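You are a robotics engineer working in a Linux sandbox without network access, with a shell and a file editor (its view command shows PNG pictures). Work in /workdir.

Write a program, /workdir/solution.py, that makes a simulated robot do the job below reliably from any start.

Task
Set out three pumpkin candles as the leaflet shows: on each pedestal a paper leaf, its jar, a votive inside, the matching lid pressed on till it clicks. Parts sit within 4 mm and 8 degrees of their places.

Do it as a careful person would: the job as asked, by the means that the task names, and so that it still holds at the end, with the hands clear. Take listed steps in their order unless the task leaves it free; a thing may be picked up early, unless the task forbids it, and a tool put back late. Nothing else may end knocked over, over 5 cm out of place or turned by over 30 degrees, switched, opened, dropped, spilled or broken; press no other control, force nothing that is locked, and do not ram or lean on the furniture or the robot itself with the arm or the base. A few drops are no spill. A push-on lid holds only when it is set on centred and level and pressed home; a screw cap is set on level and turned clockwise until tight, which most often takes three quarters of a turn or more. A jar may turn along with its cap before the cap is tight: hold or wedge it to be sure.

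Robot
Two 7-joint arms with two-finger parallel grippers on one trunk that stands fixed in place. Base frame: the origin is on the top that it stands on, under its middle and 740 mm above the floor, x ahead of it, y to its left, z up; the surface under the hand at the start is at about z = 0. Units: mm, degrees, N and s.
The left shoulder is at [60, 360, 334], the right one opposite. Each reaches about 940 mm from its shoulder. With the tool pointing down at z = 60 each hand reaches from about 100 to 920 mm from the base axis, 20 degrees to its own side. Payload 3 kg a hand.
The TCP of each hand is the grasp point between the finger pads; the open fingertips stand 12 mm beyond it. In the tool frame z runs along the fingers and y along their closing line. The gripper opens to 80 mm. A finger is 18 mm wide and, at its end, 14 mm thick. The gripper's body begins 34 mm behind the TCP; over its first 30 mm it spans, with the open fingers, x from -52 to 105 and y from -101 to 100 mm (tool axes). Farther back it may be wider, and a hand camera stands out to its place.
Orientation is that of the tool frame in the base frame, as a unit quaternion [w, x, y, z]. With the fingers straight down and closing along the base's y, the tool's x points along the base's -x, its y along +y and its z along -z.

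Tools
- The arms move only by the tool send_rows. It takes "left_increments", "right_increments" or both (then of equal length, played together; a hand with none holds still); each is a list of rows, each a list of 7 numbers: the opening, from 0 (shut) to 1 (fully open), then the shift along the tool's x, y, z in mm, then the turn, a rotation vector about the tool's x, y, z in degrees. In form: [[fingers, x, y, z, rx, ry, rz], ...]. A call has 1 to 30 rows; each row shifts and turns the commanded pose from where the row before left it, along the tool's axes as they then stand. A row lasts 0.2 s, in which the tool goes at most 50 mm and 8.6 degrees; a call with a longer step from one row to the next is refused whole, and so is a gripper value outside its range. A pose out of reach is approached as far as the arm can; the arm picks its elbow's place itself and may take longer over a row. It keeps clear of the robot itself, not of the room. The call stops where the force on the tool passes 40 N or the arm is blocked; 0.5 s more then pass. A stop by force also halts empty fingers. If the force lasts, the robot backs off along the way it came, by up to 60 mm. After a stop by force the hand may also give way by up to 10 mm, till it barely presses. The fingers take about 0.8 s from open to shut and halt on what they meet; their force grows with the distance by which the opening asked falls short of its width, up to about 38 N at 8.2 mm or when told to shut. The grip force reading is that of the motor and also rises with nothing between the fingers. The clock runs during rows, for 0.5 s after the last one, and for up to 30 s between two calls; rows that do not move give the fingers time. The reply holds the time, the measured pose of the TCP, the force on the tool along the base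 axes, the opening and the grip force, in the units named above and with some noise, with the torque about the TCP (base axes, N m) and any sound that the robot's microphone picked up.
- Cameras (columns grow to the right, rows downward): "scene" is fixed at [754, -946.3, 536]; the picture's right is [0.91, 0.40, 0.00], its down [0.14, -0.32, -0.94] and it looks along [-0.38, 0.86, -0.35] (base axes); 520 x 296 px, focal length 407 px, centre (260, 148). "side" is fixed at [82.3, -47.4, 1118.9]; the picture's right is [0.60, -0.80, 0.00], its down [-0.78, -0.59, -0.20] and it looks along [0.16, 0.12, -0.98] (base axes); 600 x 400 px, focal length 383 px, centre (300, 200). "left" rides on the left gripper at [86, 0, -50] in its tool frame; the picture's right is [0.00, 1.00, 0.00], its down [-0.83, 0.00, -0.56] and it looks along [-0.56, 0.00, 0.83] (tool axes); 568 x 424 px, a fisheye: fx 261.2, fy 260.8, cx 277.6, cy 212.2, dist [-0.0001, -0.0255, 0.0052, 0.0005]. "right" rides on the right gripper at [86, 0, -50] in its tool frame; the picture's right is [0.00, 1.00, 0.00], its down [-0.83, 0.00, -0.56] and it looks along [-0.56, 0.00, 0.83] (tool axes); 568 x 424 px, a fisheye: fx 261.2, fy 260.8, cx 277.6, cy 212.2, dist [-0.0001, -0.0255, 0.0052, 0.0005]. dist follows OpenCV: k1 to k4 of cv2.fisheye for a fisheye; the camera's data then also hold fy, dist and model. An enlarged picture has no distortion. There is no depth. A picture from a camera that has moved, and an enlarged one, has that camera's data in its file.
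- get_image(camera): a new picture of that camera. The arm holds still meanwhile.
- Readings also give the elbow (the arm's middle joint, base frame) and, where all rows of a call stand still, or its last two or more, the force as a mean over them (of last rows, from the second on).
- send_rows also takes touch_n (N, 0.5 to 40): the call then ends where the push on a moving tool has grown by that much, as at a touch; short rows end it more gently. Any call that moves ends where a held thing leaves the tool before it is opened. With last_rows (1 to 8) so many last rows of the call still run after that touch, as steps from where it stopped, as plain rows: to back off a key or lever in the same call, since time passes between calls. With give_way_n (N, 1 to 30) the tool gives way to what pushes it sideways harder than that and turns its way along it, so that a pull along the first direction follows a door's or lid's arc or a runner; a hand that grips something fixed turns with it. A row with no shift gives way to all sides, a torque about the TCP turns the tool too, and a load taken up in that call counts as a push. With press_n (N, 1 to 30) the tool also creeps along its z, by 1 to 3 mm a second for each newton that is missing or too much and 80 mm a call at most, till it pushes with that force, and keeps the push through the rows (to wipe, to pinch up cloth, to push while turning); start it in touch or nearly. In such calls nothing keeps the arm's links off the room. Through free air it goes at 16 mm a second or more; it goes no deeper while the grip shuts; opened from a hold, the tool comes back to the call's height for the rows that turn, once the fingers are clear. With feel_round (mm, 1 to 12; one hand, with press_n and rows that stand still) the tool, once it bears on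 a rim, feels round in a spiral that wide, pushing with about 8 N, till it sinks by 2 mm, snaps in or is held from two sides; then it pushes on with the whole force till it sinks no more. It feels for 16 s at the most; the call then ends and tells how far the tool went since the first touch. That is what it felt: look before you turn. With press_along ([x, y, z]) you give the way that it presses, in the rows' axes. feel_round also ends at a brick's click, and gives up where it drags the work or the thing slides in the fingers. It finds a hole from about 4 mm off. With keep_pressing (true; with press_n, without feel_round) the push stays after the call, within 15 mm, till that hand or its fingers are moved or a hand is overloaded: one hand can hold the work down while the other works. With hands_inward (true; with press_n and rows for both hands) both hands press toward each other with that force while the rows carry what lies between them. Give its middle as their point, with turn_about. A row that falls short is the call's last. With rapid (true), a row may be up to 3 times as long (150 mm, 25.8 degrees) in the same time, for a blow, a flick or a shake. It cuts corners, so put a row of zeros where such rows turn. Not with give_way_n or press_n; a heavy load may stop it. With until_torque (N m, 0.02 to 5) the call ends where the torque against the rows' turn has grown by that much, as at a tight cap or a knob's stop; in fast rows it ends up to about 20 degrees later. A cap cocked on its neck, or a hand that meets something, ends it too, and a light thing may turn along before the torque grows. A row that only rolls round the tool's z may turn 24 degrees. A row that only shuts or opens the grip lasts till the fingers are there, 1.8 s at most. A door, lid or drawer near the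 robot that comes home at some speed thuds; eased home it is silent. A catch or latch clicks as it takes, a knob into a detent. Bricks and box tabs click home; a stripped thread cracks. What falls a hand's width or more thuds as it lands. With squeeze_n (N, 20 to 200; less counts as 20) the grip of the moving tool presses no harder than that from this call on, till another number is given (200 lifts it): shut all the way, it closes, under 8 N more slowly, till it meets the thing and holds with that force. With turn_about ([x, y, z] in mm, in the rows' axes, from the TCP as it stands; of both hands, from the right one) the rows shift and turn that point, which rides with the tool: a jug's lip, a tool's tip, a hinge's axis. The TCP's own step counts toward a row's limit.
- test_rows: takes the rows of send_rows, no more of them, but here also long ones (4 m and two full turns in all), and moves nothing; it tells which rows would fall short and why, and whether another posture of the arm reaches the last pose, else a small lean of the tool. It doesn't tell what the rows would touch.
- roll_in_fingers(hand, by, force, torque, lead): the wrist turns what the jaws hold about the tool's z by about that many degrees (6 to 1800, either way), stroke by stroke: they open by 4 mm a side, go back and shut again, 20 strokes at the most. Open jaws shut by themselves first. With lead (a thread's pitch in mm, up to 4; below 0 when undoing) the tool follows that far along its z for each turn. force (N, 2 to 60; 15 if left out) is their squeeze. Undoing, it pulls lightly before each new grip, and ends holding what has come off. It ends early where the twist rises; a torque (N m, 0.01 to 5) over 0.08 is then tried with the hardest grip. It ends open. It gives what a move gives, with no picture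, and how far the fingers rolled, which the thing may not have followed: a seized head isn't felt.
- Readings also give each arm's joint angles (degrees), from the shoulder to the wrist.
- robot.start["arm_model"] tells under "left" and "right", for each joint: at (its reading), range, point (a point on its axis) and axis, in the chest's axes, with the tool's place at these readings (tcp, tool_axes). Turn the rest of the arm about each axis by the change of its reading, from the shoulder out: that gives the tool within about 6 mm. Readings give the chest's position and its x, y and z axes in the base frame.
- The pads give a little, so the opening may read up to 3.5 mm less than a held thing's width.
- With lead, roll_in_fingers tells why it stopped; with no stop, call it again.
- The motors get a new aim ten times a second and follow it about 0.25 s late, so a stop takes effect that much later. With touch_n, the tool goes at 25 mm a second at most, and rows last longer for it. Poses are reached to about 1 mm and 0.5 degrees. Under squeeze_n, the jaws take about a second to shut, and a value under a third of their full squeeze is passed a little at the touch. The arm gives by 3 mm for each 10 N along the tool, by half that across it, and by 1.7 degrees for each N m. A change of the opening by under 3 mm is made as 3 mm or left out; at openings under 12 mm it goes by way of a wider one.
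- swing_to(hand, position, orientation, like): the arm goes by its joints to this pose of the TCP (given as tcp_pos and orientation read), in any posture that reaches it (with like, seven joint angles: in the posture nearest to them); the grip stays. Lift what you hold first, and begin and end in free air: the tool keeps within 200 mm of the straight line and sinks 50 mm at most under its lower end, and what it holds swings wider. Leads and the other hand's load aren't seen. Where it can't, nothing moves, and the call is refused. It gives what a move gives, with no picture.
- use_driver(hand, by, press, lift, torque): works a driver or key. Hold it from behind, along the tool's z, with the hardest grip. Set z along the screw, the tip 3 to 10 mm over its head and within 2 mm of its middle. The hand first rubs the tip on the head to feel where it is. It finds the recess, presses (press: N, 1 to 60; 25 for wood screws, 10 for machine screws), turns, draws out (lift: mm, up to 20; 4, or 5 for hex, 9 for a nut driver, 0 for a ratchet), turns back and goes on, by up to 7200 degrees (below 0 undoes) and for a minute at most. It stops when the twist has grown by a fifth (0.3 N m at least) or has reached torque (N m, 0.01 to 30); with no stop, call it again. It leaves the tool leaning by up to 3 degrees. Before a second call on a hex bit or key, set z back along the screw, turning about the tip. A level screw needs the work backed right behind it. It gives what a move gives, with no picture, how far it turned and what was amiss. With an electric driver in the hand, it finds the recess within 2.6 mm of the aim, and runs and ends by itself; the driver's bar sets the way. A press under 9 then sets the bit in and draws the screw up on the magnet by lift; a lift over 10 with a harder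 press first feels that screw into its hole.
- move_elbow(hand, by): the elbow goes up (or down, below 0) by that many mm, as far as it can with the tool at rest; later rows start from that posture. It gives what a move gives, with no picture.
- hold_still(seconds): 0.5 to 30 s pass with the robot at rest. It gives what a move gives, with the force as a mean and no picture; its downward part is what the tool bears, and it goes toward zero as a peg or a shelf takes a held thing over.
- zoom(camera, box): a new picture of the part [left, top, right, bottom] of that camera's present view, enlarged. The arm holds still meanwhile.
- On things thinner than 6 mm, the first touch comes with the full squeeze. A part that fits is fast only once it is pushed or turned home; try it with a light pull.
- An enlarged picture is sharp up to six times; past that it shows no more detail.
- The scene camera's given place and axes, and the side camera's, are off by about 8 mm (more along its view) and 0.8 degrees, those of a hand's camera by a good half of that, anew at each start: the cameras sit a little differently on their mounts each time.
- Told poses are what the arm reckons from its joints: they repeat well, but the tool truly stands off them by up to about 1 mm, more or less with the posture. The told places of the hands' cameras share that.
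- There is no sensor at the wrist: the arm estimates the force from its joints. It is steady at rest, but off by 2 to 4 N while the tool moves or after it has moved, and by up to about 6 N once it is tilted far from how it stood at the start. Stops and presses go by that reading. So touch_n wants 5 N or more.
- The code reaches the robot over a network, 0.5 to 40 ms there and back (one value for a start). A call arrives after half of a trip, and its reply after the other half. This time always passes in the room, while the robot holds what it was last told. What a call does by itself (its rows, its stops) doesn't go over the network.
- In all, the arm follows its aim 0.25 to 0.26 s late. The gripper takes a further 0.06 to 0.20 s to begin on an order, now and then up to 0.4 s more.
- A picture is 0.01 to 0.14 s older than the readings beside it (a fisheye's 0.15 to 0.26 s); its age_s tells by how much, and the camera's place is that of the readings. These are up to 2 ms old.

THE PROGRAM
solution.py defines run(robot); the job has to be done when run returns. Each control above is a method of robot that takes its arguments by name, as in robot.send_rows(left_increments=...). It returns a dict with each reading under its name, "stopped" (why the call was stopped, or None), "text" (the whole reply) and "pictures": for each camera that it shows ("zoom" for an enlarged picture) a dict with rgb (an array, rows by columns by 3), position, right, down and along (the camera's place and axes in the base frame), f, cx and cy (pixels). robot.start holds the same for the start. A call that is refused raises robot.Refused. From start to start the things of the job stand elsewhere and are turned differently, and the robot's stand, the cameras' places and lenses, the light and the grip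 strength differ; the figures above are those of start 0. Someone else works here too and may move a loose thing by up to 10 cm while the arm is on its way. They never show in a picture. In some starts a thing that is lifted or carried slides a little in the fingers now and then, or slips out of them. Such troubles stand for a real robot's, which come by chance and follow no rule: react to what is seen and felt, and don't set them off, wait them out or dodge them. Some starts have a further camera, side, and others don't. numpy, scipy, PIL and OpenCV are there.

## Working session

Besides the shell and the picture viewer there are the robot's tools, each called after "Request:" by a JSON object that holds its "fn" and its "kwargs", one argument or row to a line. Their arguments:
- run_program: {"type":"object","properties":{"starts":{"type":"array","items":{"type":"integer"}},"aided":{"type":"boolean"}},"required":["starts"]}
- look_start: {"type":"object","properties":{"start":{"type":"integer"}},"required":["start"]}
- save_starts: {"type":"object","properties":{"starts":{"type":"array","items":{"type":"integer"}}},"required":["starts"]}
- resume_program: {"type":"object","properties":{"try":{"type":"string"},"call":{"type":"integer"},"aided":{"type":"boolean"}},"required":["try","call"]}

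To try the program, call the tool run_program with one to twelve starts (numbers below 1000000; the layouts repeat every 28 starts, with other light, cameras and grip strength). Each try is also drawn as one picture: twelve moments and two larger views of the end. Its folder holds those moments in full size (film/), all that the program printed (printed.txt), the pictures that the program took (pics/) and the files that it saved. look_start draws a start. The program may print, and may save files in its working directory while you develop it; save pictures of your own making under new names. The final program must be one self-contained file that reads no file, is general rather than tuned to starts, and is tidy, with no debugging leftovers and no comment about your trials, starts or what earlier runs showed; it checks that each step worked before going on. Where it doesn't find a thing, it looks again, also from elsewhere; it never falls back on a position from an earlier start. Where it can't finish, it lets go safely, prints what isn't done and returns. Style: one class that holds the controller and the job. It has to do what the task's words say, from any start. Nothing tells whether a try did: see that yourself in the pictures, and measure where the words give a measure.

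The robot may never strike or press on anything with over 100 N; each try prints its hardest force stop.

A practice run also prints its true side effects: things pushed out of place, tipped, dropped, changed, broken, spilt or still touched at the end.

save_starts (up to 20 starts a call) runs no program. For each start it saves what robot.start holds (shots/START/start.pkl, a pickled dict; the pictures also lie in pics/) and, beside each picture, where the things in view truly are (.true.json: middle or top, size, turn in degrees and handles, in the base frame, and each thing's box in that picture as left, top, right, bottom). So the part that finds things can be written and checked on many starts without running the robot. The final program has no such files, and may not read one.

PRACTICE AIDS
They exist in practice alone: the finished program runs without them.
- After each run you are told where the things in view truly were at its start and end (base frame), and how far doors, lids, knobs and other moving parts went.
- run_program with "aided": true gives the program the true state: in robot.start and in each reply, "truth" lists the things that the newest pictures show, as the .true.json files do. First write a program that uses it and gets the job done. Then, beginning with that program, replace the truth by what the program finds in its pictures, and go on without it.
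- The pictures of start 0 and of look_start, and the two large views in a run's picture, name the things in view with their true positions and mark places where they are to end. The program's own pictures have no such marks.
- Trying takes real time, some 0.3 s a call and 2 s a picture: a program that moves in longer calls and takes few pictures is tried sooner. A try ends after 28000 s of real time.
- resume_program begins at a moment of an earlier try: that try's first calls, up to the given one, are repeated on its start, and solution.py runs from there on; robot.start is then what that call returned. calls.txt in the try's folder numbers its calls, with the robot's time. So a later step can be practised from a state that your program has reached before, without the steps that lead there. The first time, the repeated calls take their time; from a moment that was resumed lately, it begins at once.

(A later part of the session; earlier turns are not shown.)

```bash
cd /workdir; ls; wc -l src/*.py; cat src/a_head.py src/c_things.py
```

```text
__pycache__
base.py
cal0.npy
cal20.npy
kin.py
leaves.pkl
lib.py
m_col.py
m_col2.py
m_env.py
m_goal.py
m_goal2.py
m_leaf.py
m_leaf2.py
m_parts.py
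m_riser.py
mont.py
pics
pk.py
runs
shapes0.py
shots
solution.py
src
start0
sv.py
t_fix.py
t_ik.py
t_lid.py
t_plan.py
t_shape.py
t_top.py
t_vis.py
tr.py
v
vis.py
  147 src/a_head.py
  292 src/b_vision.py
  101 src/c_things.py
  226 src/d_arm.py
  531 src/e_job.py
 1297 total
"""Sets out three pumpkin candles on the riser, as the leaflet shows.

Units are mm, degrees and N.  A pose is a 4 x 4 matrix in the base frame.
"""
from types import SimpleNamespace as Record

import cv2
import numpy as np
from numpy.linalg import inv
from scipy.ndimage import gaussian_filter1d
from scipy.sparse.csgraph import dijkstra
from scipy.spatial.distance import cdist
from scipy.spatial.transform import Rotation


# ---------------------------------------------------------------- geometry

X, Y, Z = 0, 1, 2


def shift(x=0.0, y=0.0, z=0.0):
    """The shift, or stack of shifts."""
    offset = np.stack(np.broadcast_arrays(x, y, z), -1)
    pose = np.zeros(offset.shape[:-1] + (4, 4)) + np.eye(4)
    pose[..., :3, 3] = offset
    return pose


def spin(axis, degrees):
    """The turn, or stack of turns, about one axis."""
    angle = np.radians(degrees)
    i, j = (axis + 1) % 3, (axis + 2) % 3
    pose = np.zeros(np.shape(angle) + (4, 4)) + np.eye(4)
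    pose[..., i, i] = pose[..., j, j] = np.cos(angle)
    pose[..., j, i], pose[..., i, j] = np.sin(angle), -np.sin(angle)
    return pose


def apply(pose, points):
    return np.asarray(points, float) @ pose[..., :3, :3].swapaxes(-1, -2) + pose[..., None, :3, 3]


def nudged(pose, step):
    """The pose shifted by step[:3] and turned about its origin by the rotation vector step[3:]."""
    moved = pose.copy()
    moved[:3, 3] += step[:3]
    moved[:3, :3] = Rotation.from_rotvec(step[3:], degrees=True).as_matrix() @ pose[:3, :3]
    return moved


def step_between(start, end):
    """The step that nudges one pose onto another."""
    turn = Rotation.from_matrix(end[..., :3, :3] @ start[..., :3, :3].swapaxes(-1, -2))
    return np.concatenate([end[..., :3, 3] - start[..., :3, 3], turn.as_rotvec(degrees=True)], -1)


def size(vector):
    return np.linalg.norm(vector, axis=-1)


def unit(vector):
    return vector / np.maximum(size(vector), 1e-9)[..., None]


def heading(pose):
    return np.degrees(np.arctan2(pose[1, 0], pose[0, 0]))


def tilt(pose):
    return np.degrees(np.arccos(np.clip(pose[2, 2], -1, 1)))


def nearest(poses, pose):
    """Of some poses, the one that is turned least from this."""
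    return poses[size(step_between(poses, pose)[:, 3:]).argmin()]


def lattice(*axes):
    return np.stack(np.meshgrid(*axes, indexing='ij'), -1).reshape(-1, len(axes)).astype(float)


def ring(radius, z, x=0.0, count=48):
    angle = np.linspace(0, 2 * np.pi, count, endpoint=False)
    return np.column_stack([x + radius * np.cos(angle), radius * np.sin(angle), np.full(count, z)])


def drum(radius, low, high, x=0.0):
    return np.vstack([ring(radius, low, x), ring(radius, high, x)])


def lobed(radius, z, dent):
    """A ring of ten lobes, from crease to crease; the first lobe points along x."""
    angle = np.radians(np.arange(-18, 342, 6))
    swell = radius * (1 - dent * (1 - np.abs(np.cos(5 * angle))))
    return np.column_stack([swell * np.cos(angle), swell * np.sin(angle), np.full(60, z)])


def pumpkin(profile, dent):
    """The ten convex wedges of a pumpkin with this (radius, height) profile."""
    wedge = [lobed(radius, z, dent)[:7] for radius, z in profile] + [[(0, 0, z) for _, z in profile]]
    return list(apply(spin(Z, np.arange(0, 360, 36)), np.vstack(wedge)))


def tube(path):
    """The convex pieces of a stalk along (x, z, radius) stations."""
    path = np.array(path, float)
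    lean = np.degrees(np.arctan2(np.gradient(path[:, 0]), np.gradient(path[:, 1])))
    rings = [apply(shift(x, 0, z) @ spin(Y, a), ring(r, 0, count=12)) for (x, z, r), a in zip(path, lean)]
    return [np.vstack(pair) for pair in zip(rings, rings[1:])]


def block(xs, ys, zs, frame=np.eye(4)):
    """A solid is a box in a frame of its own, its upright edges rounded out by a radius."""
    low, high = np.array([xs, ys, zs], float).T
    return Record(frame=frame @ shift(*(low + high) / 2), half=(high - low) / 2, radius=0.0)


def column(x, y, radius, low, high, frame=np.eye(4)):
    return Record(frame=frame @ shift(x, y, (low + high) / 2), half=np.array([0, 0, (high - low) / 2]),
                  radius=radius)


def placed(solids, pose):
    return [Record(frame=pose @ s.frame, half=s.half, radius=s.radius) for s in solids]


def bulk(solid):
    """Points whose hull is the solid."""
    box = lattice(*[np.unique(np.linspace(-h, h, 7)) for h in solid.half])
    return apply(solid.frame, (box[:, None] + np.unique(ring(solid.radius, 0, count=16), axis=0)).reshape(-1, 3))


def distance(solid, points):
    """Signed distance of points from a solid."""
    def outside(a, b):
        return np.sqrt(np.maximum(a, 0) ** 2 + np.maximum(b, 0) ** 2) + np.minimum(np.maximum(a, b), 0)

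    local = solid.frame[:3, :3].T @ (points.reshape(-1, 3) - solid.frame[:3, 3]).T
    x, y, z = (np.abs(local) - solid.half[:, None]).astype(np.float32)
    return outside(outside(x, y) - solid.radius, z).reshape(points.shape[:-1])


def beads(start, end, radius, count):
    """A row of balls, each (x, y, z, radius)."""
    return np.column_stack([np.linspace(start, end, count), np.full(count, radius)])


# ---------------------------------------------------------------- the things
#
# A kind of thing has, in its own frame (z up, the origin under its middle):
#   layers    pieces whose outlines show in a picture, the topmost first
#   stress    what the first layer's edges count, and trust: what its colour counts
#   middle, reach, grain    a ball about it, and the size of the detail that tells it
#   reaches   how far each round of a fit looks for its edges
#   solids    what the arm must keep off, and balls: the same while it is carried
#   rests     the ways it may lie on the table, about its middle
#   turns     the turns about z that leave it the same
#   hold      the ways to grip it

DOWN = spin(Y, 180)    # the tool with its fingers down and closing along y


def hold(x, tip, width, squeeze, leans, askew=0.0):
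    """Grips with the fingertips tip mm above the thing's foot, from all sides and at these leans,
    which raise the camera when above zero.  askew is the cost of closing along x instead of y."""
    lean, yaw = lattice(leans, range(0, 360, 18)).T
    angle = np.radians(lean)
    grips = shift(x, 0, tip + 12 * np.cos(angle) + 9 * np.abs(np.sin(angle))) @ spin(Z, yaw) @ spin(Y, lean) @ DOWN
    cost = (lean / 30) ** 2 + 0.3 * (lean < 0) + askew * np.sin(np.radians(yaw)) ** 2
    return Record(grips=grips, lean=lean, yaw=yaw, cost=cost, width=width, squeeze=squeeze,
                  opening=min(80, width + 28))


def all_round(pose, step, span=360):
    return spin(Z, np.arange(0, span, step)) @ pose


def leaf(half_outline):
    half = np.reshape(half_outline, (-1, 2))
    outline = np.vstack([half, half[-2:0:-1] * [1, -1]]).astype(np.float32)
    blade = np.column_stack([outline, np.full(len(outline), 0.5)])
    root = half[-1, 0]
    stalk = tube([(root + x, z, 2) for x, z in ((0, 2), (-4, 4), (-6.5, 9), (-8, 17), (-8.6, 26))])
    return Record(name='leaf', layers=[stalk, [blade]], stress=2.0, trust=2.0, middle=(0, 0, 0), reach=75, grain=2.5,
                  reaches=(12, 10, 8, 6, 4, 3, 2, 1.5, 1),
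                  solids=[block((-55, 65), (-48, 48), (-1, 2)), column(root - 6, 0, 8, 0, 29)],
                  balls=lattice((-50, -25, 0, 25, 50), (-35, 0, 35), [0], [16]),
                  rests=all_round(shift(z=8), 12), turns=all_round(np.eye(4), 360),
                  hold=hold(root - 8.2, 10, 3.5, 20, (0, 15, -15, 30, 45), askew=4.0))


LEANS = (0, 15, -15, 30, -28, 45, -45, 60, 90)
MAPLE = leaf([61.3, 0, 35.4, 11.1, 34.7, 19.4, 6.4, 12.6, 16.7, 27.9, 11.6, 34.2, 16.8, 54.2, -7.3, 40.4, -16.4, 43,
              -27.5, 23.6, -34.9, 31.1, -56.5, 37.4, -48, 19.1, -49.5, 0])
OAK = leaf([68.3, 0, 67.6, 4.4, 64, 9.6, 60.6, 11, 51, 12.3, 46.3, 15.9, 46.4, 18.8, 51.2, 27.5, 50.9, 30.8, 46, 34.2,
            41.6, 34.2, 38, 32.3, 31.1, 25.6, 27.1, 25.3, 22.4, 29.3, 22.1, 32.2, 24, 43, 22.5, 46.6, 19.8, 47.9,
            14.5, 47.9, 9.5, 45.8, 6.3, 41.1, 3.5, 32.8, 0, 28.9, -5.9, 28.2, -7.8, 30.5, -9.3, 41.3, -11.6, 42.9,
            -14.6, 43, -20, 40.8, -23.2, 37.9, -27, 25.3, -29.3, 20.9, -32.6, 18.4, -34.4, 19.3, -36.7, 24.2,
            -41.5, 27, -46.4, 24.8, -49.3, 20.7, -52, 12.1, -58.7, 4.2, -59.3, 0])
BIRCH = leaf([67, 0, 66, 2, 61, 3.5, 51.5, 10.5, 41, 16.8, 31.5, 25.5, 19, 35.2, 4.6, 43.6, -3, 45.6, -11.5, 47.5,
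              -21, 46.6, -28.4, 44.9, -35.3, 41.6, -42.4, 35.5, -49.3, 25.6, -53, 17.5, -54.6, 10, -54.3, 0])
JAR = Record(name='jar', stress=1.0, trust=0.5, middle=(0, 0, 24), reach=36, grain=1.0,
             layers=[[ring(20.6, 47.4)], [lobed(27, 47.4, 0.09)],
                     pumpkin([(21.2, 0.3), (23.7, 3), (27, 8), (29.1, 16), (29.7, 26), (29.3, 36), (27.5, 43),
                              (27, 47.4)], 0.09)],
             reaches=(4, 3, 2, 1.5, 1),
             solids=[column(0, 0, 32, 0, 48)], balls=np.array([(0, 0, 24, 35.0)]),
             rests=np.vstack([all_round(np.eye(4), 9, 36),
                              all_round(shift(-24, 0, 27) @ spin(Y, 87) @ spin(Z, 18), 10)]),
             turns=all_round(np.eye(4), 36), hold=hold(0, 20, 57.5, 20, LEANS))
VOTIVE = Record(name='votive', stress=2.5, trust=0.5, middle=(0, 0, 15), reach=24, grain=0.8,
                layers=[[drum(1, 30, 38)], [np.vstack([ring(17.3, 30), ring(18.25, 29)])],
                        [np.vstack([drum(18.25, 1, 29), ring(17.3, 0)])]],
                reaches=(4, 3, 2, 1.5, 1),
                solids=[column(0, 0, 21, 0, 38)], balls=np.array([(0, 0, 18, 21.0)]),
                rests=np.vstack([all_round(np.eye(4), 360), all_round(shift(-15, 0, 18.3) @ spin(Y, 90), 10)]),
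                turns=all_round(np.eye(4), 18), hold=hold(0, 19.5, 36, 20, LEANS))
LID = Record(name='lid', stress=2.5, trust=0.5, middle=(0, 0, 20), reach=32, grain=0.9,
             layers=[tube([(0, 22, 6.3), (0, 31.5, 4.85), (2.1, 40.7, 4.9), (5.9, 45.6, 4.8)]),
                     pumpkin([(25.7, 7.1), (26.4, 8.5), (25.5, 13.8), (23.7, 16.7), (19.9, 20), (13.6, 22.2)], 0.07)
                     + [drum(19, 0, 7)]],
             reaches=(4, 3, 2, 1.5, 1),
             solids=[column(0, 0, 29, 0, 22), column(2, 0, 11, 22, 51)], balls=np.array([(0, 0, 18, 29.0)]),
             rests=all_round(np.eye(4), 12), turns=all_round(np.eye(4), 360),
             hold=hold(0, 24.5, 8.6, 200, LEANS, askew=4.0))

# The leaflet's plan, by pedestal: its place along the riser and its height, the leaf with its
# colour, its turn and how far its middle lies beyond the pedestal's, and the jar's colour.
PLAN = [Record(x=-135, top=40, leaf=MAPLE, leaf_colour='red', turn=-105, beyond=3.0, colour='pale'),
        Record(x=135, top=56, leaf=BIRCH, leaf_colour='green', turn=-70, beyond=3.7, colour='orange'),
        Record(x=0, top=75, leaf=OAK, leaf_colour='orange', turn=-80, beyond=1.7, colour='blue')]

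# The two large things are found by points that lie inside them and in a fringe about them.
RISER = Record(name='riser', stress=1.0, trust=0.5, middle=(0, 0, 30), reach=200, grain=3.0,
               layers=[[drum(42, p.top - 8, p.top, p.x) for p in PLAN], [lattice((-185, 185), (-55, 55), (0, 18))]],
               solids=[block((-188, 188), (-58, 58), (0, 19))] + [column(p.x, 0, 44, 0, p.top) for p in PLAN],
               inside=lattice(np.linspace(-165, 165, 7), (-38, 0, 38), [20]),
               fringe=np.vstack([lattice(np.linspace(-165, 165, 7), (-78, 78), [10]),
                                 lattice((-212, 212), (-35, -12, 12, 35), [10])]))
SHEET = shift(y=-96.5) @ spin(X, -33)
LEAFLET = Record(name='leaflet', stress=1.0, trust=2.0, middle=(0, -10, 130), reach=260,
                 layers=[[apply(SHEET, lattice((-210, 210), [0], (0, 313)))]],
                 solids=[block((-222, 222), (-10, 170), (-10, 326), SHEET)],
                 inside=apply(SHEET, lattice(np.linspace(-190, 190, 7), [0], (18, 70, 130))),
                 fringe=np.vstack([lattice(np.linspace(-190, 190, 7), [-118], [0]),
                                   apply(SHEET, lattice((-235, 235), [0], (15, 50, 90)))]))
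```

```bash
cd /workdir; cat src/b_vision.py
```

```text
# ---------------------------------------------------------------- vision

# Colours as (log red/green, log green/blue), less those of the table top.
PALETTE = [('wood', 0.0, 0.0), ('wood', 0.05, 0.08), ('pale', -0.11, -0.14), ('pale', -0.16, -0.28),
           ('blue', -0.42, -0.48), ('green', -0.25, 0.39), ('red', 0.62, -0.12),
           ('orange', 0.26, 0.34), ('orange', 0.48, 0.45), ('orange', 0.33, 0.08)]
CONTRAST = np.array([2.5, 2.0, 1.0], np.float32)    # what two chromas and brightness count at an edge
CHANCE = 0.35                                       # the share of a wrong outline that meets some edge
STANDING, LOOSE = (10, 10, 0.3, 0.3, 0.3, 20), (20, 20, 6, 10, 10, 20)    # how far a fit may take a thing
TOP = lattice(range(-60, 840, 4), range(-900, 1000, 4), [0]).reshape(225, -1, 3)    # a grid on the table


def make_view(picture, mount=np.eye(4), table=None):
    """A picture with its camera, which sits off its told place by the mount."""
    told = shift(*picture['position'])
    axes = np.column_stack([picture['right'], picture['down'], picture['along']])
    told[:3, :3] = Rotation.from_matrix(axes).as_matrix()
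    red, green, blue = cv2.split(np.log(picture['rgb'].astype(np.float32) + 8))
    return Record(told=told, pose=told @ mount, table=table, shape=red.shape,
                  f=np.array([picture['f'], picture.get('fy', picture['f'])]),
                  centre=np.array([picture['cx'], picture['cy']]) - 0.5,
                  dist=picture['dist'] if picture.get('model') == 'fisheye' else None,
                  pixels=np.dstack([red - green, green - blue, (red + green + blue) / 3]),
                  open=np.ones(red.shape, np.float32))


def project(camera, points):
    seen = (np.asarray(points, float) - camera.pose[:3, 3]) @ camera.pose[:3, :3]
    if camera.dist is None:
        return camera.centre + camera.f * seen[..., :2] / np.maximum(seen[..., 2:], 1)
    angle = np.arctan2(size(seen[..., :2]), seen[..., 2])[..., None]
    bent = angle * np.polyval([*camera.dist[::-1], 1], np.minimum(angle, 1.3) ** 2)
    return camera.centre + camera.f * unit(seen[..., :2]) * bent


def sample(camera, image, points):
    """What the image holds where a 2-d array of points shows; zero outside it."""
    return cv2.remap(image, project(camera, points).astype(np.float32), None, cv2.INTER_LINEAR)


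def blurred(image, pixels):
    return cv2.GaussianBlur(image.astype(np.float32), (0, 0), pixels)


def grown(mask, pixels):
    return cv2.dilate(mask, cv2.getStructuringElement(cv2.MORPH_ELLIPSE, (2 * pixels + 1,) * 2))


def aimed(view, target, radius, scale):
    """A virtual camera at the view's place that looks at a target with scale mm to the pixel."""
    ray = target - view.pose[:3, 3]
    down = unit(np.cross(ray, view.pose[:3, 0]))
    pose = view.pose.copy()
    pose[:3, :3] = np.column_stack([np.cross(down, unit(ray)), down, unit(ray)])
    half = int(radius / scale)
    return Record(pose=pose, f=size(ray) / scale, centre=half, dist=None, shape=(2 * half + 1,) * 2,
                  depth=size(ray), scale=scale)


def screen(camera):
    """The points, at its target's depth, that the pixels of a virtual camera show."""
    rows, columns = camera.shape
    flat = (lattice(range(rows), range(columns))[:, ::-1] - camera.centre) / camera.f
    return apply(camera.pose, np.column_stack([flat, np.ones(len(flat))]) * camera.depth).reshape(rows, columns, 3)


def polygon(camera, piece, pose):
    """The corners of a piece's outline as (x, y, z, column, row), clockwise in the picture.
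    A flat piece is taken as it is listed, any other as convex."""
    points = apply(pose, piece)
    pixels = np.clip(project(camera, points), -2e4, 2e4).astype(np.float32)
    order = cv2.convexHull(pixels, returnPoints=False)[:, 0] if np.ptp(piece[:, 2]) else np.arange(len(piece))
    if cv2.contourArea(pixels[order], oriented=True) < 0:
        order = order[::-1]
    return np.hstack([points, pixels])[order]


def filled(camera, polygons):
    mask = np.zeros(camera.shape, np.uint8)
    for corner_list in polygons:
        cv2.fillPoly(mask, [np.round(corner_list[:, 3:] * 16).astype(np.int32)], 1, shift=4)
    return mask


def hide(view, pieces, pose, degrees):
    """Marks what these pieces cover, and a margin of so many degrees, as not to be used."""
    ahead = [piece[unit(apply(inv(view.pose) @ pose, piece))[:, 2] > 0.15] for piece in pieces]
    mask = filled(view, [polygon(view, piece, pose) for piece in ahead if len(piece) > 2])
    view.open[grown(mask, int(np.radians(degrees) * view.f[0]) + 1) > 0] = 0


def contour(camera, kind, pose, gap):
    """Points along the visible edges of a thing, about gap pixels apart, with outward normals."""
    from_above = (camera.pose[:3, 3] - pose[:3, 3]) @ pose[:3, 2] > kind.middle[2]
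    cover, found = np.zeros(camera.shape, np.uint8), []
    for layer in kind.layers if from_above else kind.layers[::-1]:
        outlines = [polygon(camera, piece, pose) for piece in layer]
        starts = np.vstack(outlines)
        sides = np.vstack([np.roll(outline, -1, 0) for outline in outlines]) - starts
        ends = np.cumsum(size(sides[:, 3:]))
        along = np.arange(gap / 2, ends[-1], gap)
        side = np.searchsorted(ends, along)
        spots = starts[side] + sides[side] * (1 - (ends[side] - along) / size(sides[side, 3:]))[:, None]
        normals = unit(sides[side, 3:])[:, ::-1] * [1, -1]
        mask = filled(camera, outlines)
        u, v = np.clip(np.round(spots[:, 3:] + 1.7 * normals), 0, camera.shape[0] - 1).astype(int).T
        free = (mask[v, u] == 0) & (grown(cover, 2)[v, u] == 0)
        stress = kind.stress if layer is kind.layers[0] else 1
        marks = np.tile([gap * camera.scale * stress, layer is kind.layers[-1]], (len(spots), 1))
        found.append(np.hstack([spots, normals, marks])[free])
        cover |= mask
    found = np.vstack(found)
    return Record(points=found[:, :3], pixels=found[:, 3:5], normals=found[:, 5:7],
                  lengths=found[:, 7], outer=found[:, 8], cover=cover)


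def table_colour(view):
    """The chroma of the table top, from a view over it."""
    chroma = sample(view, blurred(view.pixels, 1), TOP[40:165, 140:350])[..., :2].reshape(-1, 2)
    warm = np.median(chroma[chroma.sum(1) >= np.median(chroma.sum(1))], 0)
    return np.median(chroma[size(chroma - warm) < 0.1], 0)


def colour_map(view, colour):
    """How much each pixel of a view has the colour, from 0 to 1.  The wood's own colour is
    followed across the picture, as the light's sheen pales it."""
    chroma = cv2.resize(view.pixels[..., :2], None, fx=0.5, fy=0.5, interpolation=cv2.INTER_AREA) - view.table
    coarse, sheen, width = chroma[::4, ::4], 0, view.f[0] / 60
    for _ in range(5):
        wood = size(coarse - sheen) < 0.07
        sheen = blurred(coarse * wood[..., None], width) / (blurred(wood, width)[..., None] + 0.02)
    plain = chroma - cv2.resize(sheen, chroma.shape[1::-1])
    misses = [size((plain if name == 'wood' else chroma) - tone) for name, *tone in PALETTE]
    wanted = np.array([name == colour for name, *_ in PALETTE], np.float32)
    return cv2.resize(wanted[np.argmin(misses, 0)], view.shape[::-1])


def blobs(view, colour, slope):
    """Where patches of a colour and of a part's size lie on the table, the clearest first.
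    slope limits how far aside from the camera they may be, for its height."""
    grid = TOP + [0, 0, 20]
    patch = sample(view, colour_map(view, colour) * view.open, grid)
    peak = blurred(patch, 3 if colour == 'pale' else 6) - 1.6 * blurred(patch, 16)
    near = size(grid[..., :2] - view.pose[:2, 3]) < slope * view.pose[2, 3]
    found = (peak >= grown(peak, 9)) & (peak > 0.1) & near
    return grid[found][np.argsort(-peak[found])]


def locate(views, kind, poses):
    """Of many poses, that at which a large pale thing covers most pale and is most fringed by wood."""
    score = np.zeros(len(poses))
    for view in views:
        pale = blurred((colour_map(view, 'pale') - 0.5) * view.open, 2)
        for first in range(0, len(poses), 20000):
            batch = slice(first, first + 20000)
            score[batch] += sample(view, pale, apply(poses[batch], kind.inside)).mean(1)
            score[batch] -= sample(view, pale, apply(poses[batch], kind.fringe)).mean(1)
    return poses[score.argmax()]


def match(view, hue, kind, guesses, slack):
    """Slides each guessed pose level across the picture by up to slack mm, to where its edges
    and its colour agree best.  Returns the poses, the best first."""
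    middle = apply(guesses, [kind.middle])[:, 0].mean(0)
    camera = aimed(view, middle, kind.reach * 1.4 + slack, kind.grain)
    stamp = aimed(view, middle, kind.reach * 1.4, kind.grain)
    points = screen(camera)
    blur = max(0.6, 0.5 * size(project(view, points[camera.centre, camera.centre + 1]) - project(view, middle)))
    usable = sample(view, view.open, points) > 0.99
    tint = ((sample(view, blurred(hue, blur), points) - 0.4) * usable).astype(np.float32)
    pixels = sample(view, blurred(view.pixels, blur), points) * CONTRAST
    across, down = (cv2.Sobel(pixels, -1, *order, scale=1 / 8) for order in ((1, 0), (0, 1)))
    inner = grown((~usable).astype(np.uint8), 2) == 0
    edges = []
    for angle in np.arange(8) * np.pi / 8:
        strength = size(across * np.cos(angle) + down * np.sin(angle))
        squarely = (strength ** 2 / ((across ** 2 + down ** 2).sum(-1) + 1e-9)) ** 4
        edges.append(blurred(inner * (squarely * strength / (strength + 0.04) - 0.15), 0.8))
    span = camera.shape[0] - stamp.shape[0] + 1
    scores, poses = [], []
    for guess in guesses:
        line = contour(stamp, kind, guess, 3)
        stencil = (2.0 * line.cover - grown(line.cover, 4)) * kind.trust * kind.grain ** 2 * 4 / kind.reach
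        score = cv2.matchTemplate(tint, stencil.astype(np.float32), cv2.TM_CCORR)
        sectors = np.round(np.arctan2(line.normals[:, 1], line.normals[:, 0]) * 8 / np.pi).astype(int) % 8
        spots = np.clip(np.round(line.pixels), 0, stamp.shape[0] - 1).astype(int)
        for (u, v), sector, length in zip(spots, sectors, line.lengths):
            score += length * edges[sector][v:v + span, u:u + span]
        row, col = np.unravel_index(score.argmax(), score.shape)
        ray = points[row + stamp.centre, col + stamp.centre] - view.pose[:3, 3]
        slide = view.pose[:3, 3] + ray * (middle[2] - view.pose[2, 3]) / ray[2] - middle
        scores.append(score[row, col])
        poses.append(shift(*slide) @ guess)
    return np.array(poses)[np.argsort(scores)[::-1]]


def edge_offsets(view, hue, kind, pose, reach):
    """Searches the picture for the edges of a thing, up to reach mm to either side of where the
    pose puts them."""
    camera = aimed(view, apply(pose, [kind.middle])[0], kind.reach * 1.8, kind.reach / 100)
    line = contour(camera, kind, pose, 4)
    rays = unit(line.points - view.pose[:3, 3])
    tangents = unit(np.cross(rays, line.normals @ camera.pose[:3, :2].T))
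    normals = np.cross(tangents, rays)
    pixel = 1 / np.median(size(project(view, line.points + normals) - project(view, line.points)))
    blur = max(1.1 * pixel, reach / 12)
    steps = np.linspace(-1, 1, 61) * (reach + 2 * blur)
    spacing = steps[1] - steps[0]
    across = line.points[:, None] + steps[:, None] * normals[:, None]
    profile = sum(sample(view, view.pixels, across + side * blur * tangents[:, None]) for side in (-1.5, 0, 1.5)) / 3
    slope = size(gaussian_filter1d(profile * CONTRAST, blur / spacing, axis=1, order=1)) * blur / spacing
    fade = -gaussian_filter1d(sample(view, hue, across), 7, axis=1, order=1, mode='nearest') * 7 / 0.4
    usable = sample(view, view.open, across) > 0.99
    usable = gaussian_filter1d(usable.astype(float), blur / spacing, axis=1) > 0.995
    peaks = (slope >= np.roll(slope, 1, 1)) & (slope >= np.roll(slope, -1, 1)) & usable & (np.abs(steps) <= reach)
    merit = peaks * np.sqrt(slope) * np.exp(-0.5 * (steps / reach) ** 2)
    merit *= 1 + 2 * kind.trust * line.outer[:, None] * np.clip(fade, 0, 1)
    rows, best = np.arange(len(merit)), np.clip(merit.argmax(1), 1, len(steps) - 2)
    before, top, after = (slope[rows, best + k] for k in (-1, 0, 1))
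    between = np.clip(0.5 * (before - after) / np.minimum(before - 2 * top + after, -1e-9), -1, 1)
    return Record(points=line.points, normals=normals, offsets=steps[best] + spacing * between, pixel=pixel,
                  lengths=line.lengths * usable[:, len(steps) // 2], whole=line.lengths.sum(),
                  sure=np.minimum(top / 0.03, 1) ** 2 * (merit.max(1) > 0))


def fit(views, hues, kind, pose, spread, reaches, frame=np.eye(4), mount_spread=(0,) * 6):
    """Fits a thing's pose, and the camera's mount if that is given room, to the edges in the views.
    spread tells how far the pose may stray along and about the axes of frame.  Also tells which
    share of the edges was shown, the quality (the share of those that agree) and the evidence
    (the length of edge that agrees beyond chance)."""
    room = np.maximum(np.concatenate([spread, mount_spread]), 1e-4)
    axes, strayed, mount = frame[:3, :3], np.zeros(12), inv(views[0].told) @ views[0].pose
    for reach in reaches:
        found, slopes = [], []
        for view, hue in zip(views, hues):
            if any(mount_spread):
                view = Record(**{**vars(view), 'pose': view.told @ mount})
            edges = edge_offsets(view, hue, kind, pose, reach)
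            lever = np.radians(np.cross(edges.points - pose[:3, 3], edges.normals))
            swing = np.radians(np.cross(edges.points - view.pose[:3, 3], edges.normals))
            eye = view.pose[:3, :3]
            slopes.append(np.hstack([edges.normals @ axes, lever @ axes, -edges.normals @ eye, -swing @ eye]))
            found.append(np.column_stack([edges.offsets, edges.lengths, edges.lengths / edges.whole, edges.sure,
                                          np.full(len(lever), 0.25 + edges.pixel)]))
        slope = np.vstack(slopes)
        offsets, lengths, weights, sure, noise = np.vstack(found).T
        step = np.zeros(12)
        for share in (0.6, 0.4, 0.25, 0.2):
            scale = np.maximum(share * reach, noise)
            pull = 40 * weights * sure / (scale ** 2 * (1 + ((offsets - slope @ step) / scale) ** 2) ** 2)
            step = np.linalg.solve(slope.T * pull @ slope + np.diag(room ** -2),
                                   slope.T @ (pull * offsets) - strayed / room ** 2)
        strayed += step
        pose = nudged(pose, np.concatenate([axes @ step[:3], axes @ step[3:6]]))
        mount = mount @ nudged(np.eye(4), step[6:])
    agree = sure * np.exp(-((offsets - slope @ step) / noise) ** 2)
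    return Record(kind=kind, pose=pose, mount=mount, shown=weights.sum() / len(views),
                  quality=agree @ weights / (weights.sum() + 1e-3), evidence=(agree - CHANCE) @ lengths)


def stem_side(view, pose):
    """A lid's outline is the same at ten turns: the one at which its stem covers most of what
    is not coloured like its dome."""
    camera = aimed(view, apply(pose, [LID.middle])[0], LID.reach * 1.2, 0.4)
    points, turns = screen(camera), pose @ spin(Z, np.arange(0, 360, 36))
    pixels, usable = sample(view, view.pixels, points) * CONTRAST, sample(view, view.open, points)
    stem, dome = LID.layers
    cover = filled(camera, [polygon(camera, piece, pose) for piece in dome]) > 0
    unlike = pixels - np.median(pixels[cover], 0)
    glint = blurred(unlike[..., 2] > 0.3, 1.5) > 0.1
    odd = (np.minimum(size(unlike), 1.0) - 0.45) * usable * cover * ~glint
    return max(turns, key=lambda turn: (odd * filled(camera, [polygon(camera, piece, turn) for piece in stem])).sum())


def recognise(view, kind, colour, guesses, slack, level=False):
    """The best fit of a thing that lies within slack mm of one of the guessed poses.  A leaf is
    held to the guess's height and slope only if it is known to be level."""
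    def refine(pose):
        standing = level or (kind.name != 'leaf' and tilt(pose) < 5)
        return fit([view], [hue], kind, pose, STANDING if standing else LOOSE, kind.reaches)

    hue = colour_map(view, colour)
    best = max(map(refine, match(view, hue, kind, guesses, slack)[:4]), key=lambda found: found.evidence)
    return refine(stem_side(view, best.pose)) if kind is LID else best


def table_edge(view):
    """The y at which the table ends on the left."""
    wood = sample(view, colour_map(view, 'wood'), TOP[55:180]).mean(0)
    return TOP[0, np.argmax(np.cumsum(wood - 0.3)), 1]
```

```bash
cd /workdir; cat src/d_arm.py
```

```text
# ---------------------------------------------------------------- the arms

LINKS = [(0, 0, 0), (0, 0, 0), (0, 0, 0), (82.5, 0, 316), (-82.5, 0, 384), (0, 0, 0), (-88, 0, 207)]
LOWEST = np.array([-157, -92, -157, 14, -157, -26, -202])    # joint angles that are used
HIGHEST = np.array([157, 92, 157, 168, 157, 135, 112])
AT_EASE = np.array([0, 0, 0, 130, 0, 50, -45])
LEEWAY = np.array([130, 90, 90, 90, 80, 90, 140])
PARKED = np.array([0, -35, 0, 100, 0, 115, 0.0])
SURVEYING = np.array([4, -14, 3, 104, 4, 114, 7.0])

# Balls (x, y, z, radius) that cover the arm, by the joint whose frame carries them.
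UPPER_ARM = {1: np.vstack([beads((0, -70, 0), (0, 70, 0), 62, 3), beads((0, 0, 70), (0, 0, 230), 62, 3)])}
FOREARM = {3: np.vstack([beads((0, -52, 0), (0, 52, 0), 62, 2), beads((-50, 0, 30), (-82, 0, 160), 64, 3)]),
           4: np.vstack([beads((0, 50, -160), (0, 92, -50), 42, 3), [(0, 75, 0, 56)]]),
           5: beads((0, -5, 0), (-88, 0, 0), 56, 3)}
PALM = np.vstack([lattice((-13, 13), np.linspace(-84, 84, 8), [-51], [18.5]), beads((0, -70, -75), (0, 70, -75), 33, 5),
                  [(-36, 0, -60, 20), (-36, 0, -82, 20), (87, 0, -52, 24), (55, 0, -75, 22)],
                  beads((0, 0, -230), (0, 0, -125), 48, 3), np.column_stack([ring(55, -120, count=4), [32] * 4])])

# What does not move: the table, the post of the robot's head, and each arm's base below its shoulder.
TABLE = block((-2000, 2000), (-2000, 2000), (-500, 0))
POLE = shift(0, 0, 110) @ spin(Y, -16)
POST = [column(0, 0, 54, 0, 60), block((-115, 75), (-34, 34), (50, 116)), column(0, 0, 28, 0, 620, POLE)]
BASE = [column(0, 0, 75, -334, -190), column(0, 0, 64, -190, 0), block((-160, 62), (-97, 97), (-334, -318)),
        block((-160, 0), (-75, 75), (-334, -240))]


def hand_balls(opening):
    fingers = [(0, side * (opening / 2 + out), z, radius)
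               for side in (-1, 1) for out, z, radius in ((6, 3, 9), (7, -8, 10), (14, -22, 15))]
    return np.vstack([PALM, fingers])


def hand_pieces(opening):
    """Convex pieces of the hand that its own camera sees."""
    inner = opening / 2
    finger = [lattice((-9, 9), (inner, inner + 14), (-10, 12)), lattice((-11, 11), (inner, inner + 28), (-36, -10))]
    body = [lattice((-50, 31), (y, y + 17), (-50, -34)) for y in range(-102, 102, 17)]
    return finger + [piece * [1, -1, 1] for piece in finger] + body


def joint_frames(arm, joints):
    """The frames of the seven joints, of which the last is the tool's."""
    frames = [arm.shoulder]
    for j, link in enumerate(LINKS):
        turn = spin(Y, joints[..., j]) if j % 2 else spin(Z, arm.sign * joints[..., j])
        frames.append(frames[-1] @ shift(*link) @ turn)
    return np.stack(frames[1:], -3)


def tool_pose(arm, joints):
    return joint_frames(arm, joints)[..., -1, :, :]


def carried(pose, balls):
    centres = apply(pose, balls[:, :3])
    return np.concatenate([centres, np.broadcast_to(balls[:, 3:], centres.shape[:-1] + (1,))], -1)


def link_balls(frames, links):
    return np.concatenate([carried(frames[..., j, :, :], balls) for j, balls in links.items()], -2)


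def gaps(balls, solids):
    """How far each set of balls stays from each solid."""
    low, high = (extreme(balls[..., :3].reshape(-1, 3), 0) for extreme in (np.min, np.max))
    found = np.full(balls.shape[:-2] + (len(solids),), 100.0)
    for k, solid in enumerate(solids):
        extent = np.abs(solid.frame[:3, :3]) @ solid.half + solid.radius + 95
        if np.all(solid.frame[:3, 3] + extent > low) and np.all(solid.frame[:3, 3] - extent < high):
            found[..., k] = (distance(solid, balls[..., :3]) - balls[..., 3]).min(-1)
    return found


def own_gap(frames, hand):
    """How far the hand's balls stay from the upper arm."""
    upper = link_balls(frames, UPPER_ARM)[..., None, :, :]
    return (size(hand[..., None, :3] - upper[..., :3]) - hand[..., None, 3] - upper[..., 3]).min((-1, -2))[..., None]


def crowding(gap):
    """The cost of passing things closely; endless where one is touched."""
    return np.where(gap.min(-1) < 0, np.inf, 3 * (np.maximum(1 - gap / 18, 0) ** 2).sum(-1))


def strain(joints):
    """The cost of a posture; endless beyond the joints' limits."""
    margin = np.minimum(joints - LOWEST, HIGHEST - joints)
    cost = (((joints - AT_EASE) / LEEWAY) ** 2 + np.maximum(1 - margin / 15, 0) ** 2).sum(-1)
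    return np.where(margin.min(-1) >= 0, cost, np.inf)


def postures(arm, poses, count=6):
    """For each tool pose, the easiest few of its unlike postures.  The last joint is tried
    through its range; the others follow from it."""
    roll = np.arange(-201.0, 111.0, 2.0)
    flange = (inv(arm.shoulder) @ poses)[:, None] @ spin(Z, -arm.sign * roll) @ inv(shift(*LINKS[6]))
    wrist = flange[..., :3, 3]
    upper, fore = size(LINKS[3]), size(LINKS[4])
    straight = np.arctan2(LINKS[3][0], LINKS[3][2]) - np.arctan2(LINKS[4][0], LINKS[4][2])
    with np.errstate(invalid='ignore', divide='ignore'):
        elbow = np.degrees(straight + np.arccos((size(wrist) ** 2 - upper ** 2 - fore ** 2) / (2 * upper * fore)))
        in_forearm = spin(Y, -elbow)[..., :3, :3] @ LINKS[3] + LINKS[4]
        x, y, z = np.einsum('...ji,...j->i...', flange[..., :3, :3], wrist)
        bend = -np.arctan2(x, z) + np.multiply.outer([1, -1], np.arccos(in_forearm[..., 2] / np.hypot(x, z)))
        twist = np.arctan2(-y / in_forearm[..., 0], (x * np.cos(bend) + z * np.sin(bend)) / in_forearm[..., 0])
    bend, twist = (np.degrees(bend) + 90) % 360 - 90, np.degrees(twist)
    turn = flange @ spin(Y, -bend) @ spin(Z, -twist) @ spin(Y, -elbow)
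    side = np.array([1, -1])[:, None, None, None]
    pan = np.degrees(np.arctan2(side * turn[..., 1, 2], side * turn[..., 0, 2]))
    lean = side * np.degrees(np.arccos(np.clip(turn[..., 2, 2], -1, 1)))
    swivel = np.degrees(np.arctan2(side * turn[..., 2, 1], -side * turn[..., 2, 0]))
    joints = np.stack(np.broadcast_arrays(arm.sign * pan, lean, arm.sign * swivel, elbow, arm.sign * twist, bend, roll), -1)
    groups = joints.reshape(2, 2, len(poses), 26, 6, 7).transpose(2, 1, 3, 0, 4, 5).reshape(len(poses), 52, 12, 7)
    leaders = np.take_along_axis(groups, strain(groups).argmin(-1)[..., None, None], 2)[:, :, 0]
    return np.take_along_axis(leaders, strain(leaders).argsort(1)[:, :count, None], 1)


def follow(arm, joints, ways):
    """The postures that the arm passes through as its tool goes along each way of poses, and
    whether it does so smoothly."""
    passed, smooth = [], np.ones(len(joints), bool)
    signs, scale = np.where(np.arange(7) % 2, 1, arm.sign), np.array([1, 1, 1, 5, 5, 5])
    for poses in ways.swapaxes(0, 1):
        before = joints
        for attempt in range(4):
            frames = joint_frames(arm, joints)
            error = step_between(frames[:, -1], poses) * scale
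            if attempt == 0:
                length = size(error)
            axes = np.stack([frames[:, j, :3, Y if j % 2 else Z] for j in range(7)], 1) * signs[:, None]
            levers = np.radians(np.cross(axes, frames[:, -1:, :3, 3] - frames[:, :, :3, 3]))
            slope = np.concatenate([levers, axes], -1) * scale
            push = np.linalg.solve(slope.swapaxes(1, 2) @ slope + 0.01 * np.eye(6), error[..., None])
            joints = joints + np.clip((slope @ push)[..., 0], -20, 20)
        smooth &= (size(error) < 0.5) & (np.abs(joints - before).max(1) < 1 + 0.6 * length)
        passed.append(joints)
    return np.stack(passed, 1), smooth


def assess(arm, ways, opening, solids, load=None, joints=None):
    """What it costs to go along each way of tool poses, and from which posture.  load gives the
    balls of what is carried along each way; they may stay as near to things as they are at its
    end.  joints, if given, is the posture to begin from."""
    cost, begin = np.full(len(ways), np.inf), np.zeros((len(ways), 7))
    hand = carried(ways, hand_balls(opening))
    gap = gaps(hand, solids).min(1)
    if load is not None:
        passing = gaps(load, solids)
        gap = np.minimum(gap, passing[:, :3].min(1) + np.maximum(8 - passing[:, -1], 0))
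    live = np.flatnonzero(np.isfinite(crowding(gap)))
    if not len(live):
        return cost, begin
    starts = postures(arm, ways[live, 0]) if joints is None else np.tile(joints, (len(live), 1, 1))
    rows, columns = np.nonzero(np.isfinite(strain(starts)) | (joints is not None))
    if not len(rows):
        return cost, begin
    passed, smooth = follow(arm, starts[rows, columns], ways[live[rows]])
    frames = joint_frames(arm, passed[:, ::2])
    forearm = gaps(link_balls(frames, FOREARM), solids).min(1) - 5
    gap = np.hstack([np.minimum(gap[live[rows]], forearm), own_gap(frames, hand[live[rows], ::2]).min(1) - 10])
    costs = np.full(starts.shape[:2], np.inf)
    costs[rows, columns] = np.where(smooth, crowding(gap) + strain(passed).max(1), np.inf)
    cost[live], begin[live] = costs.min(1), starts[np.arange(len(live)), costs.argmin(1)]
    return cost, begin


def approach(contact):
    """The way to each tool pose of contact: from where the hand hovers along its fingers, then down."""
    raised = shift(z=30) @ contact
    return np.stack([raised @ shift(z=-60), raised @ shift(z=-30), raised, shift(z=15) @ contact, contact], -3)


def lookouts(target, distance, leans):
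    """Tool poses, from all sides, at which the hand's camera sees a target from this distance."""
    lean, yaw = lattice(leans, range(0, 360, 30)).T
    return shift(*target) @ spin(Z, yaw) @ spin(Y, lean) @ DOWN @ shift(0.56 * distance - 86, 0, 50 - 0.83 * distance)


def route(arm, start, goal, balls, solids, random):
    """Postures between which the joints can go straight while the tool's balls and the arm keep
    clear.  The clearance asked for grows with the distance from both ends."""
    def clearance(joints):
        frames = joint_frames(arm, joints)
        hand = carried(frames[:, -1], balls)
        gap = np.minimum(gaps(hand, solids), gaps(link_balls(frames, FOREARM), solids))
        return np.hstack([gap, own_gap(frames, hand)]), frames[:, -1, :3, 3]

    end_gaps, end_places = clearance(np.array([start, goal]))

    def clear(joints):
        gap, places = clearance(joints)
        ramps = end_gaps[:, None] - 2 + 0.12 * cdist(end_places, places)[..., None]
        return (gap >= np.minimum(ramps.min(0), 25)).all(1)

    nodes, blocked, passable = np.array([start, goal]), set(), set()
    for extra in (0, 12, 40, 80, 160):
        lifts = random.uniform((-80, -80, 30), (80, 80, 260), (extra + 6, 3))
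        lifts[:6] = lattice([0], [0], (50, 50, 120, 120, 220, 220))
        ends = nodes[np.arange(len(lifts)) % 2]
        ways = shift(*(lifts[:, None] * np.linspace(0.25, 1, 4)[:, None]).transpose(2, 0, 1)) @ tool_pose(arm, ends)[:, None]
        blend = random.dirichlet([1, 1, 0.7], 2 * extra) @ [start, goal, PARKED]
        fresh = np.vstack([follow(arm, ends, ways)[0][:, -1], blend + random.normal(0, 15, blend.shape)])
        nodes = np.vstack([nodes, fresh[np.isfinite(strain(fresh)) & clear(fresh)]])
        lengths = cdist(nodes, nodes, w=[1, 1, 0.6, 1, 0.3, 0.3, 0.1]) + 15
        for _ in range(250):
            for a, b in blocked:
                lengths[a, b] = lengths[b, a] = np.inf
            parents = dijkstra(lengths, indices=1, return_predecessors=True)[1]
            if parents[0] < 0:
                break
            path = [0]
            while path[-1] != 1:
                path.append(parents[path[-1]])
            for a, b in zip(path, path[1:]):
                if (a, b) not in passable:
                    steps = int(np.abs(nodes[a] - nodes[b]).max() / 1.5) + 2
                    if not clear(np.linspace(nodes[a], nodes[b], steps)).all():
                        blocked.add((a, b))
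                        break
                    passable.add((a, b))
            else:
                return nodes[path]
    raise RuntimeError('no clear route')
```

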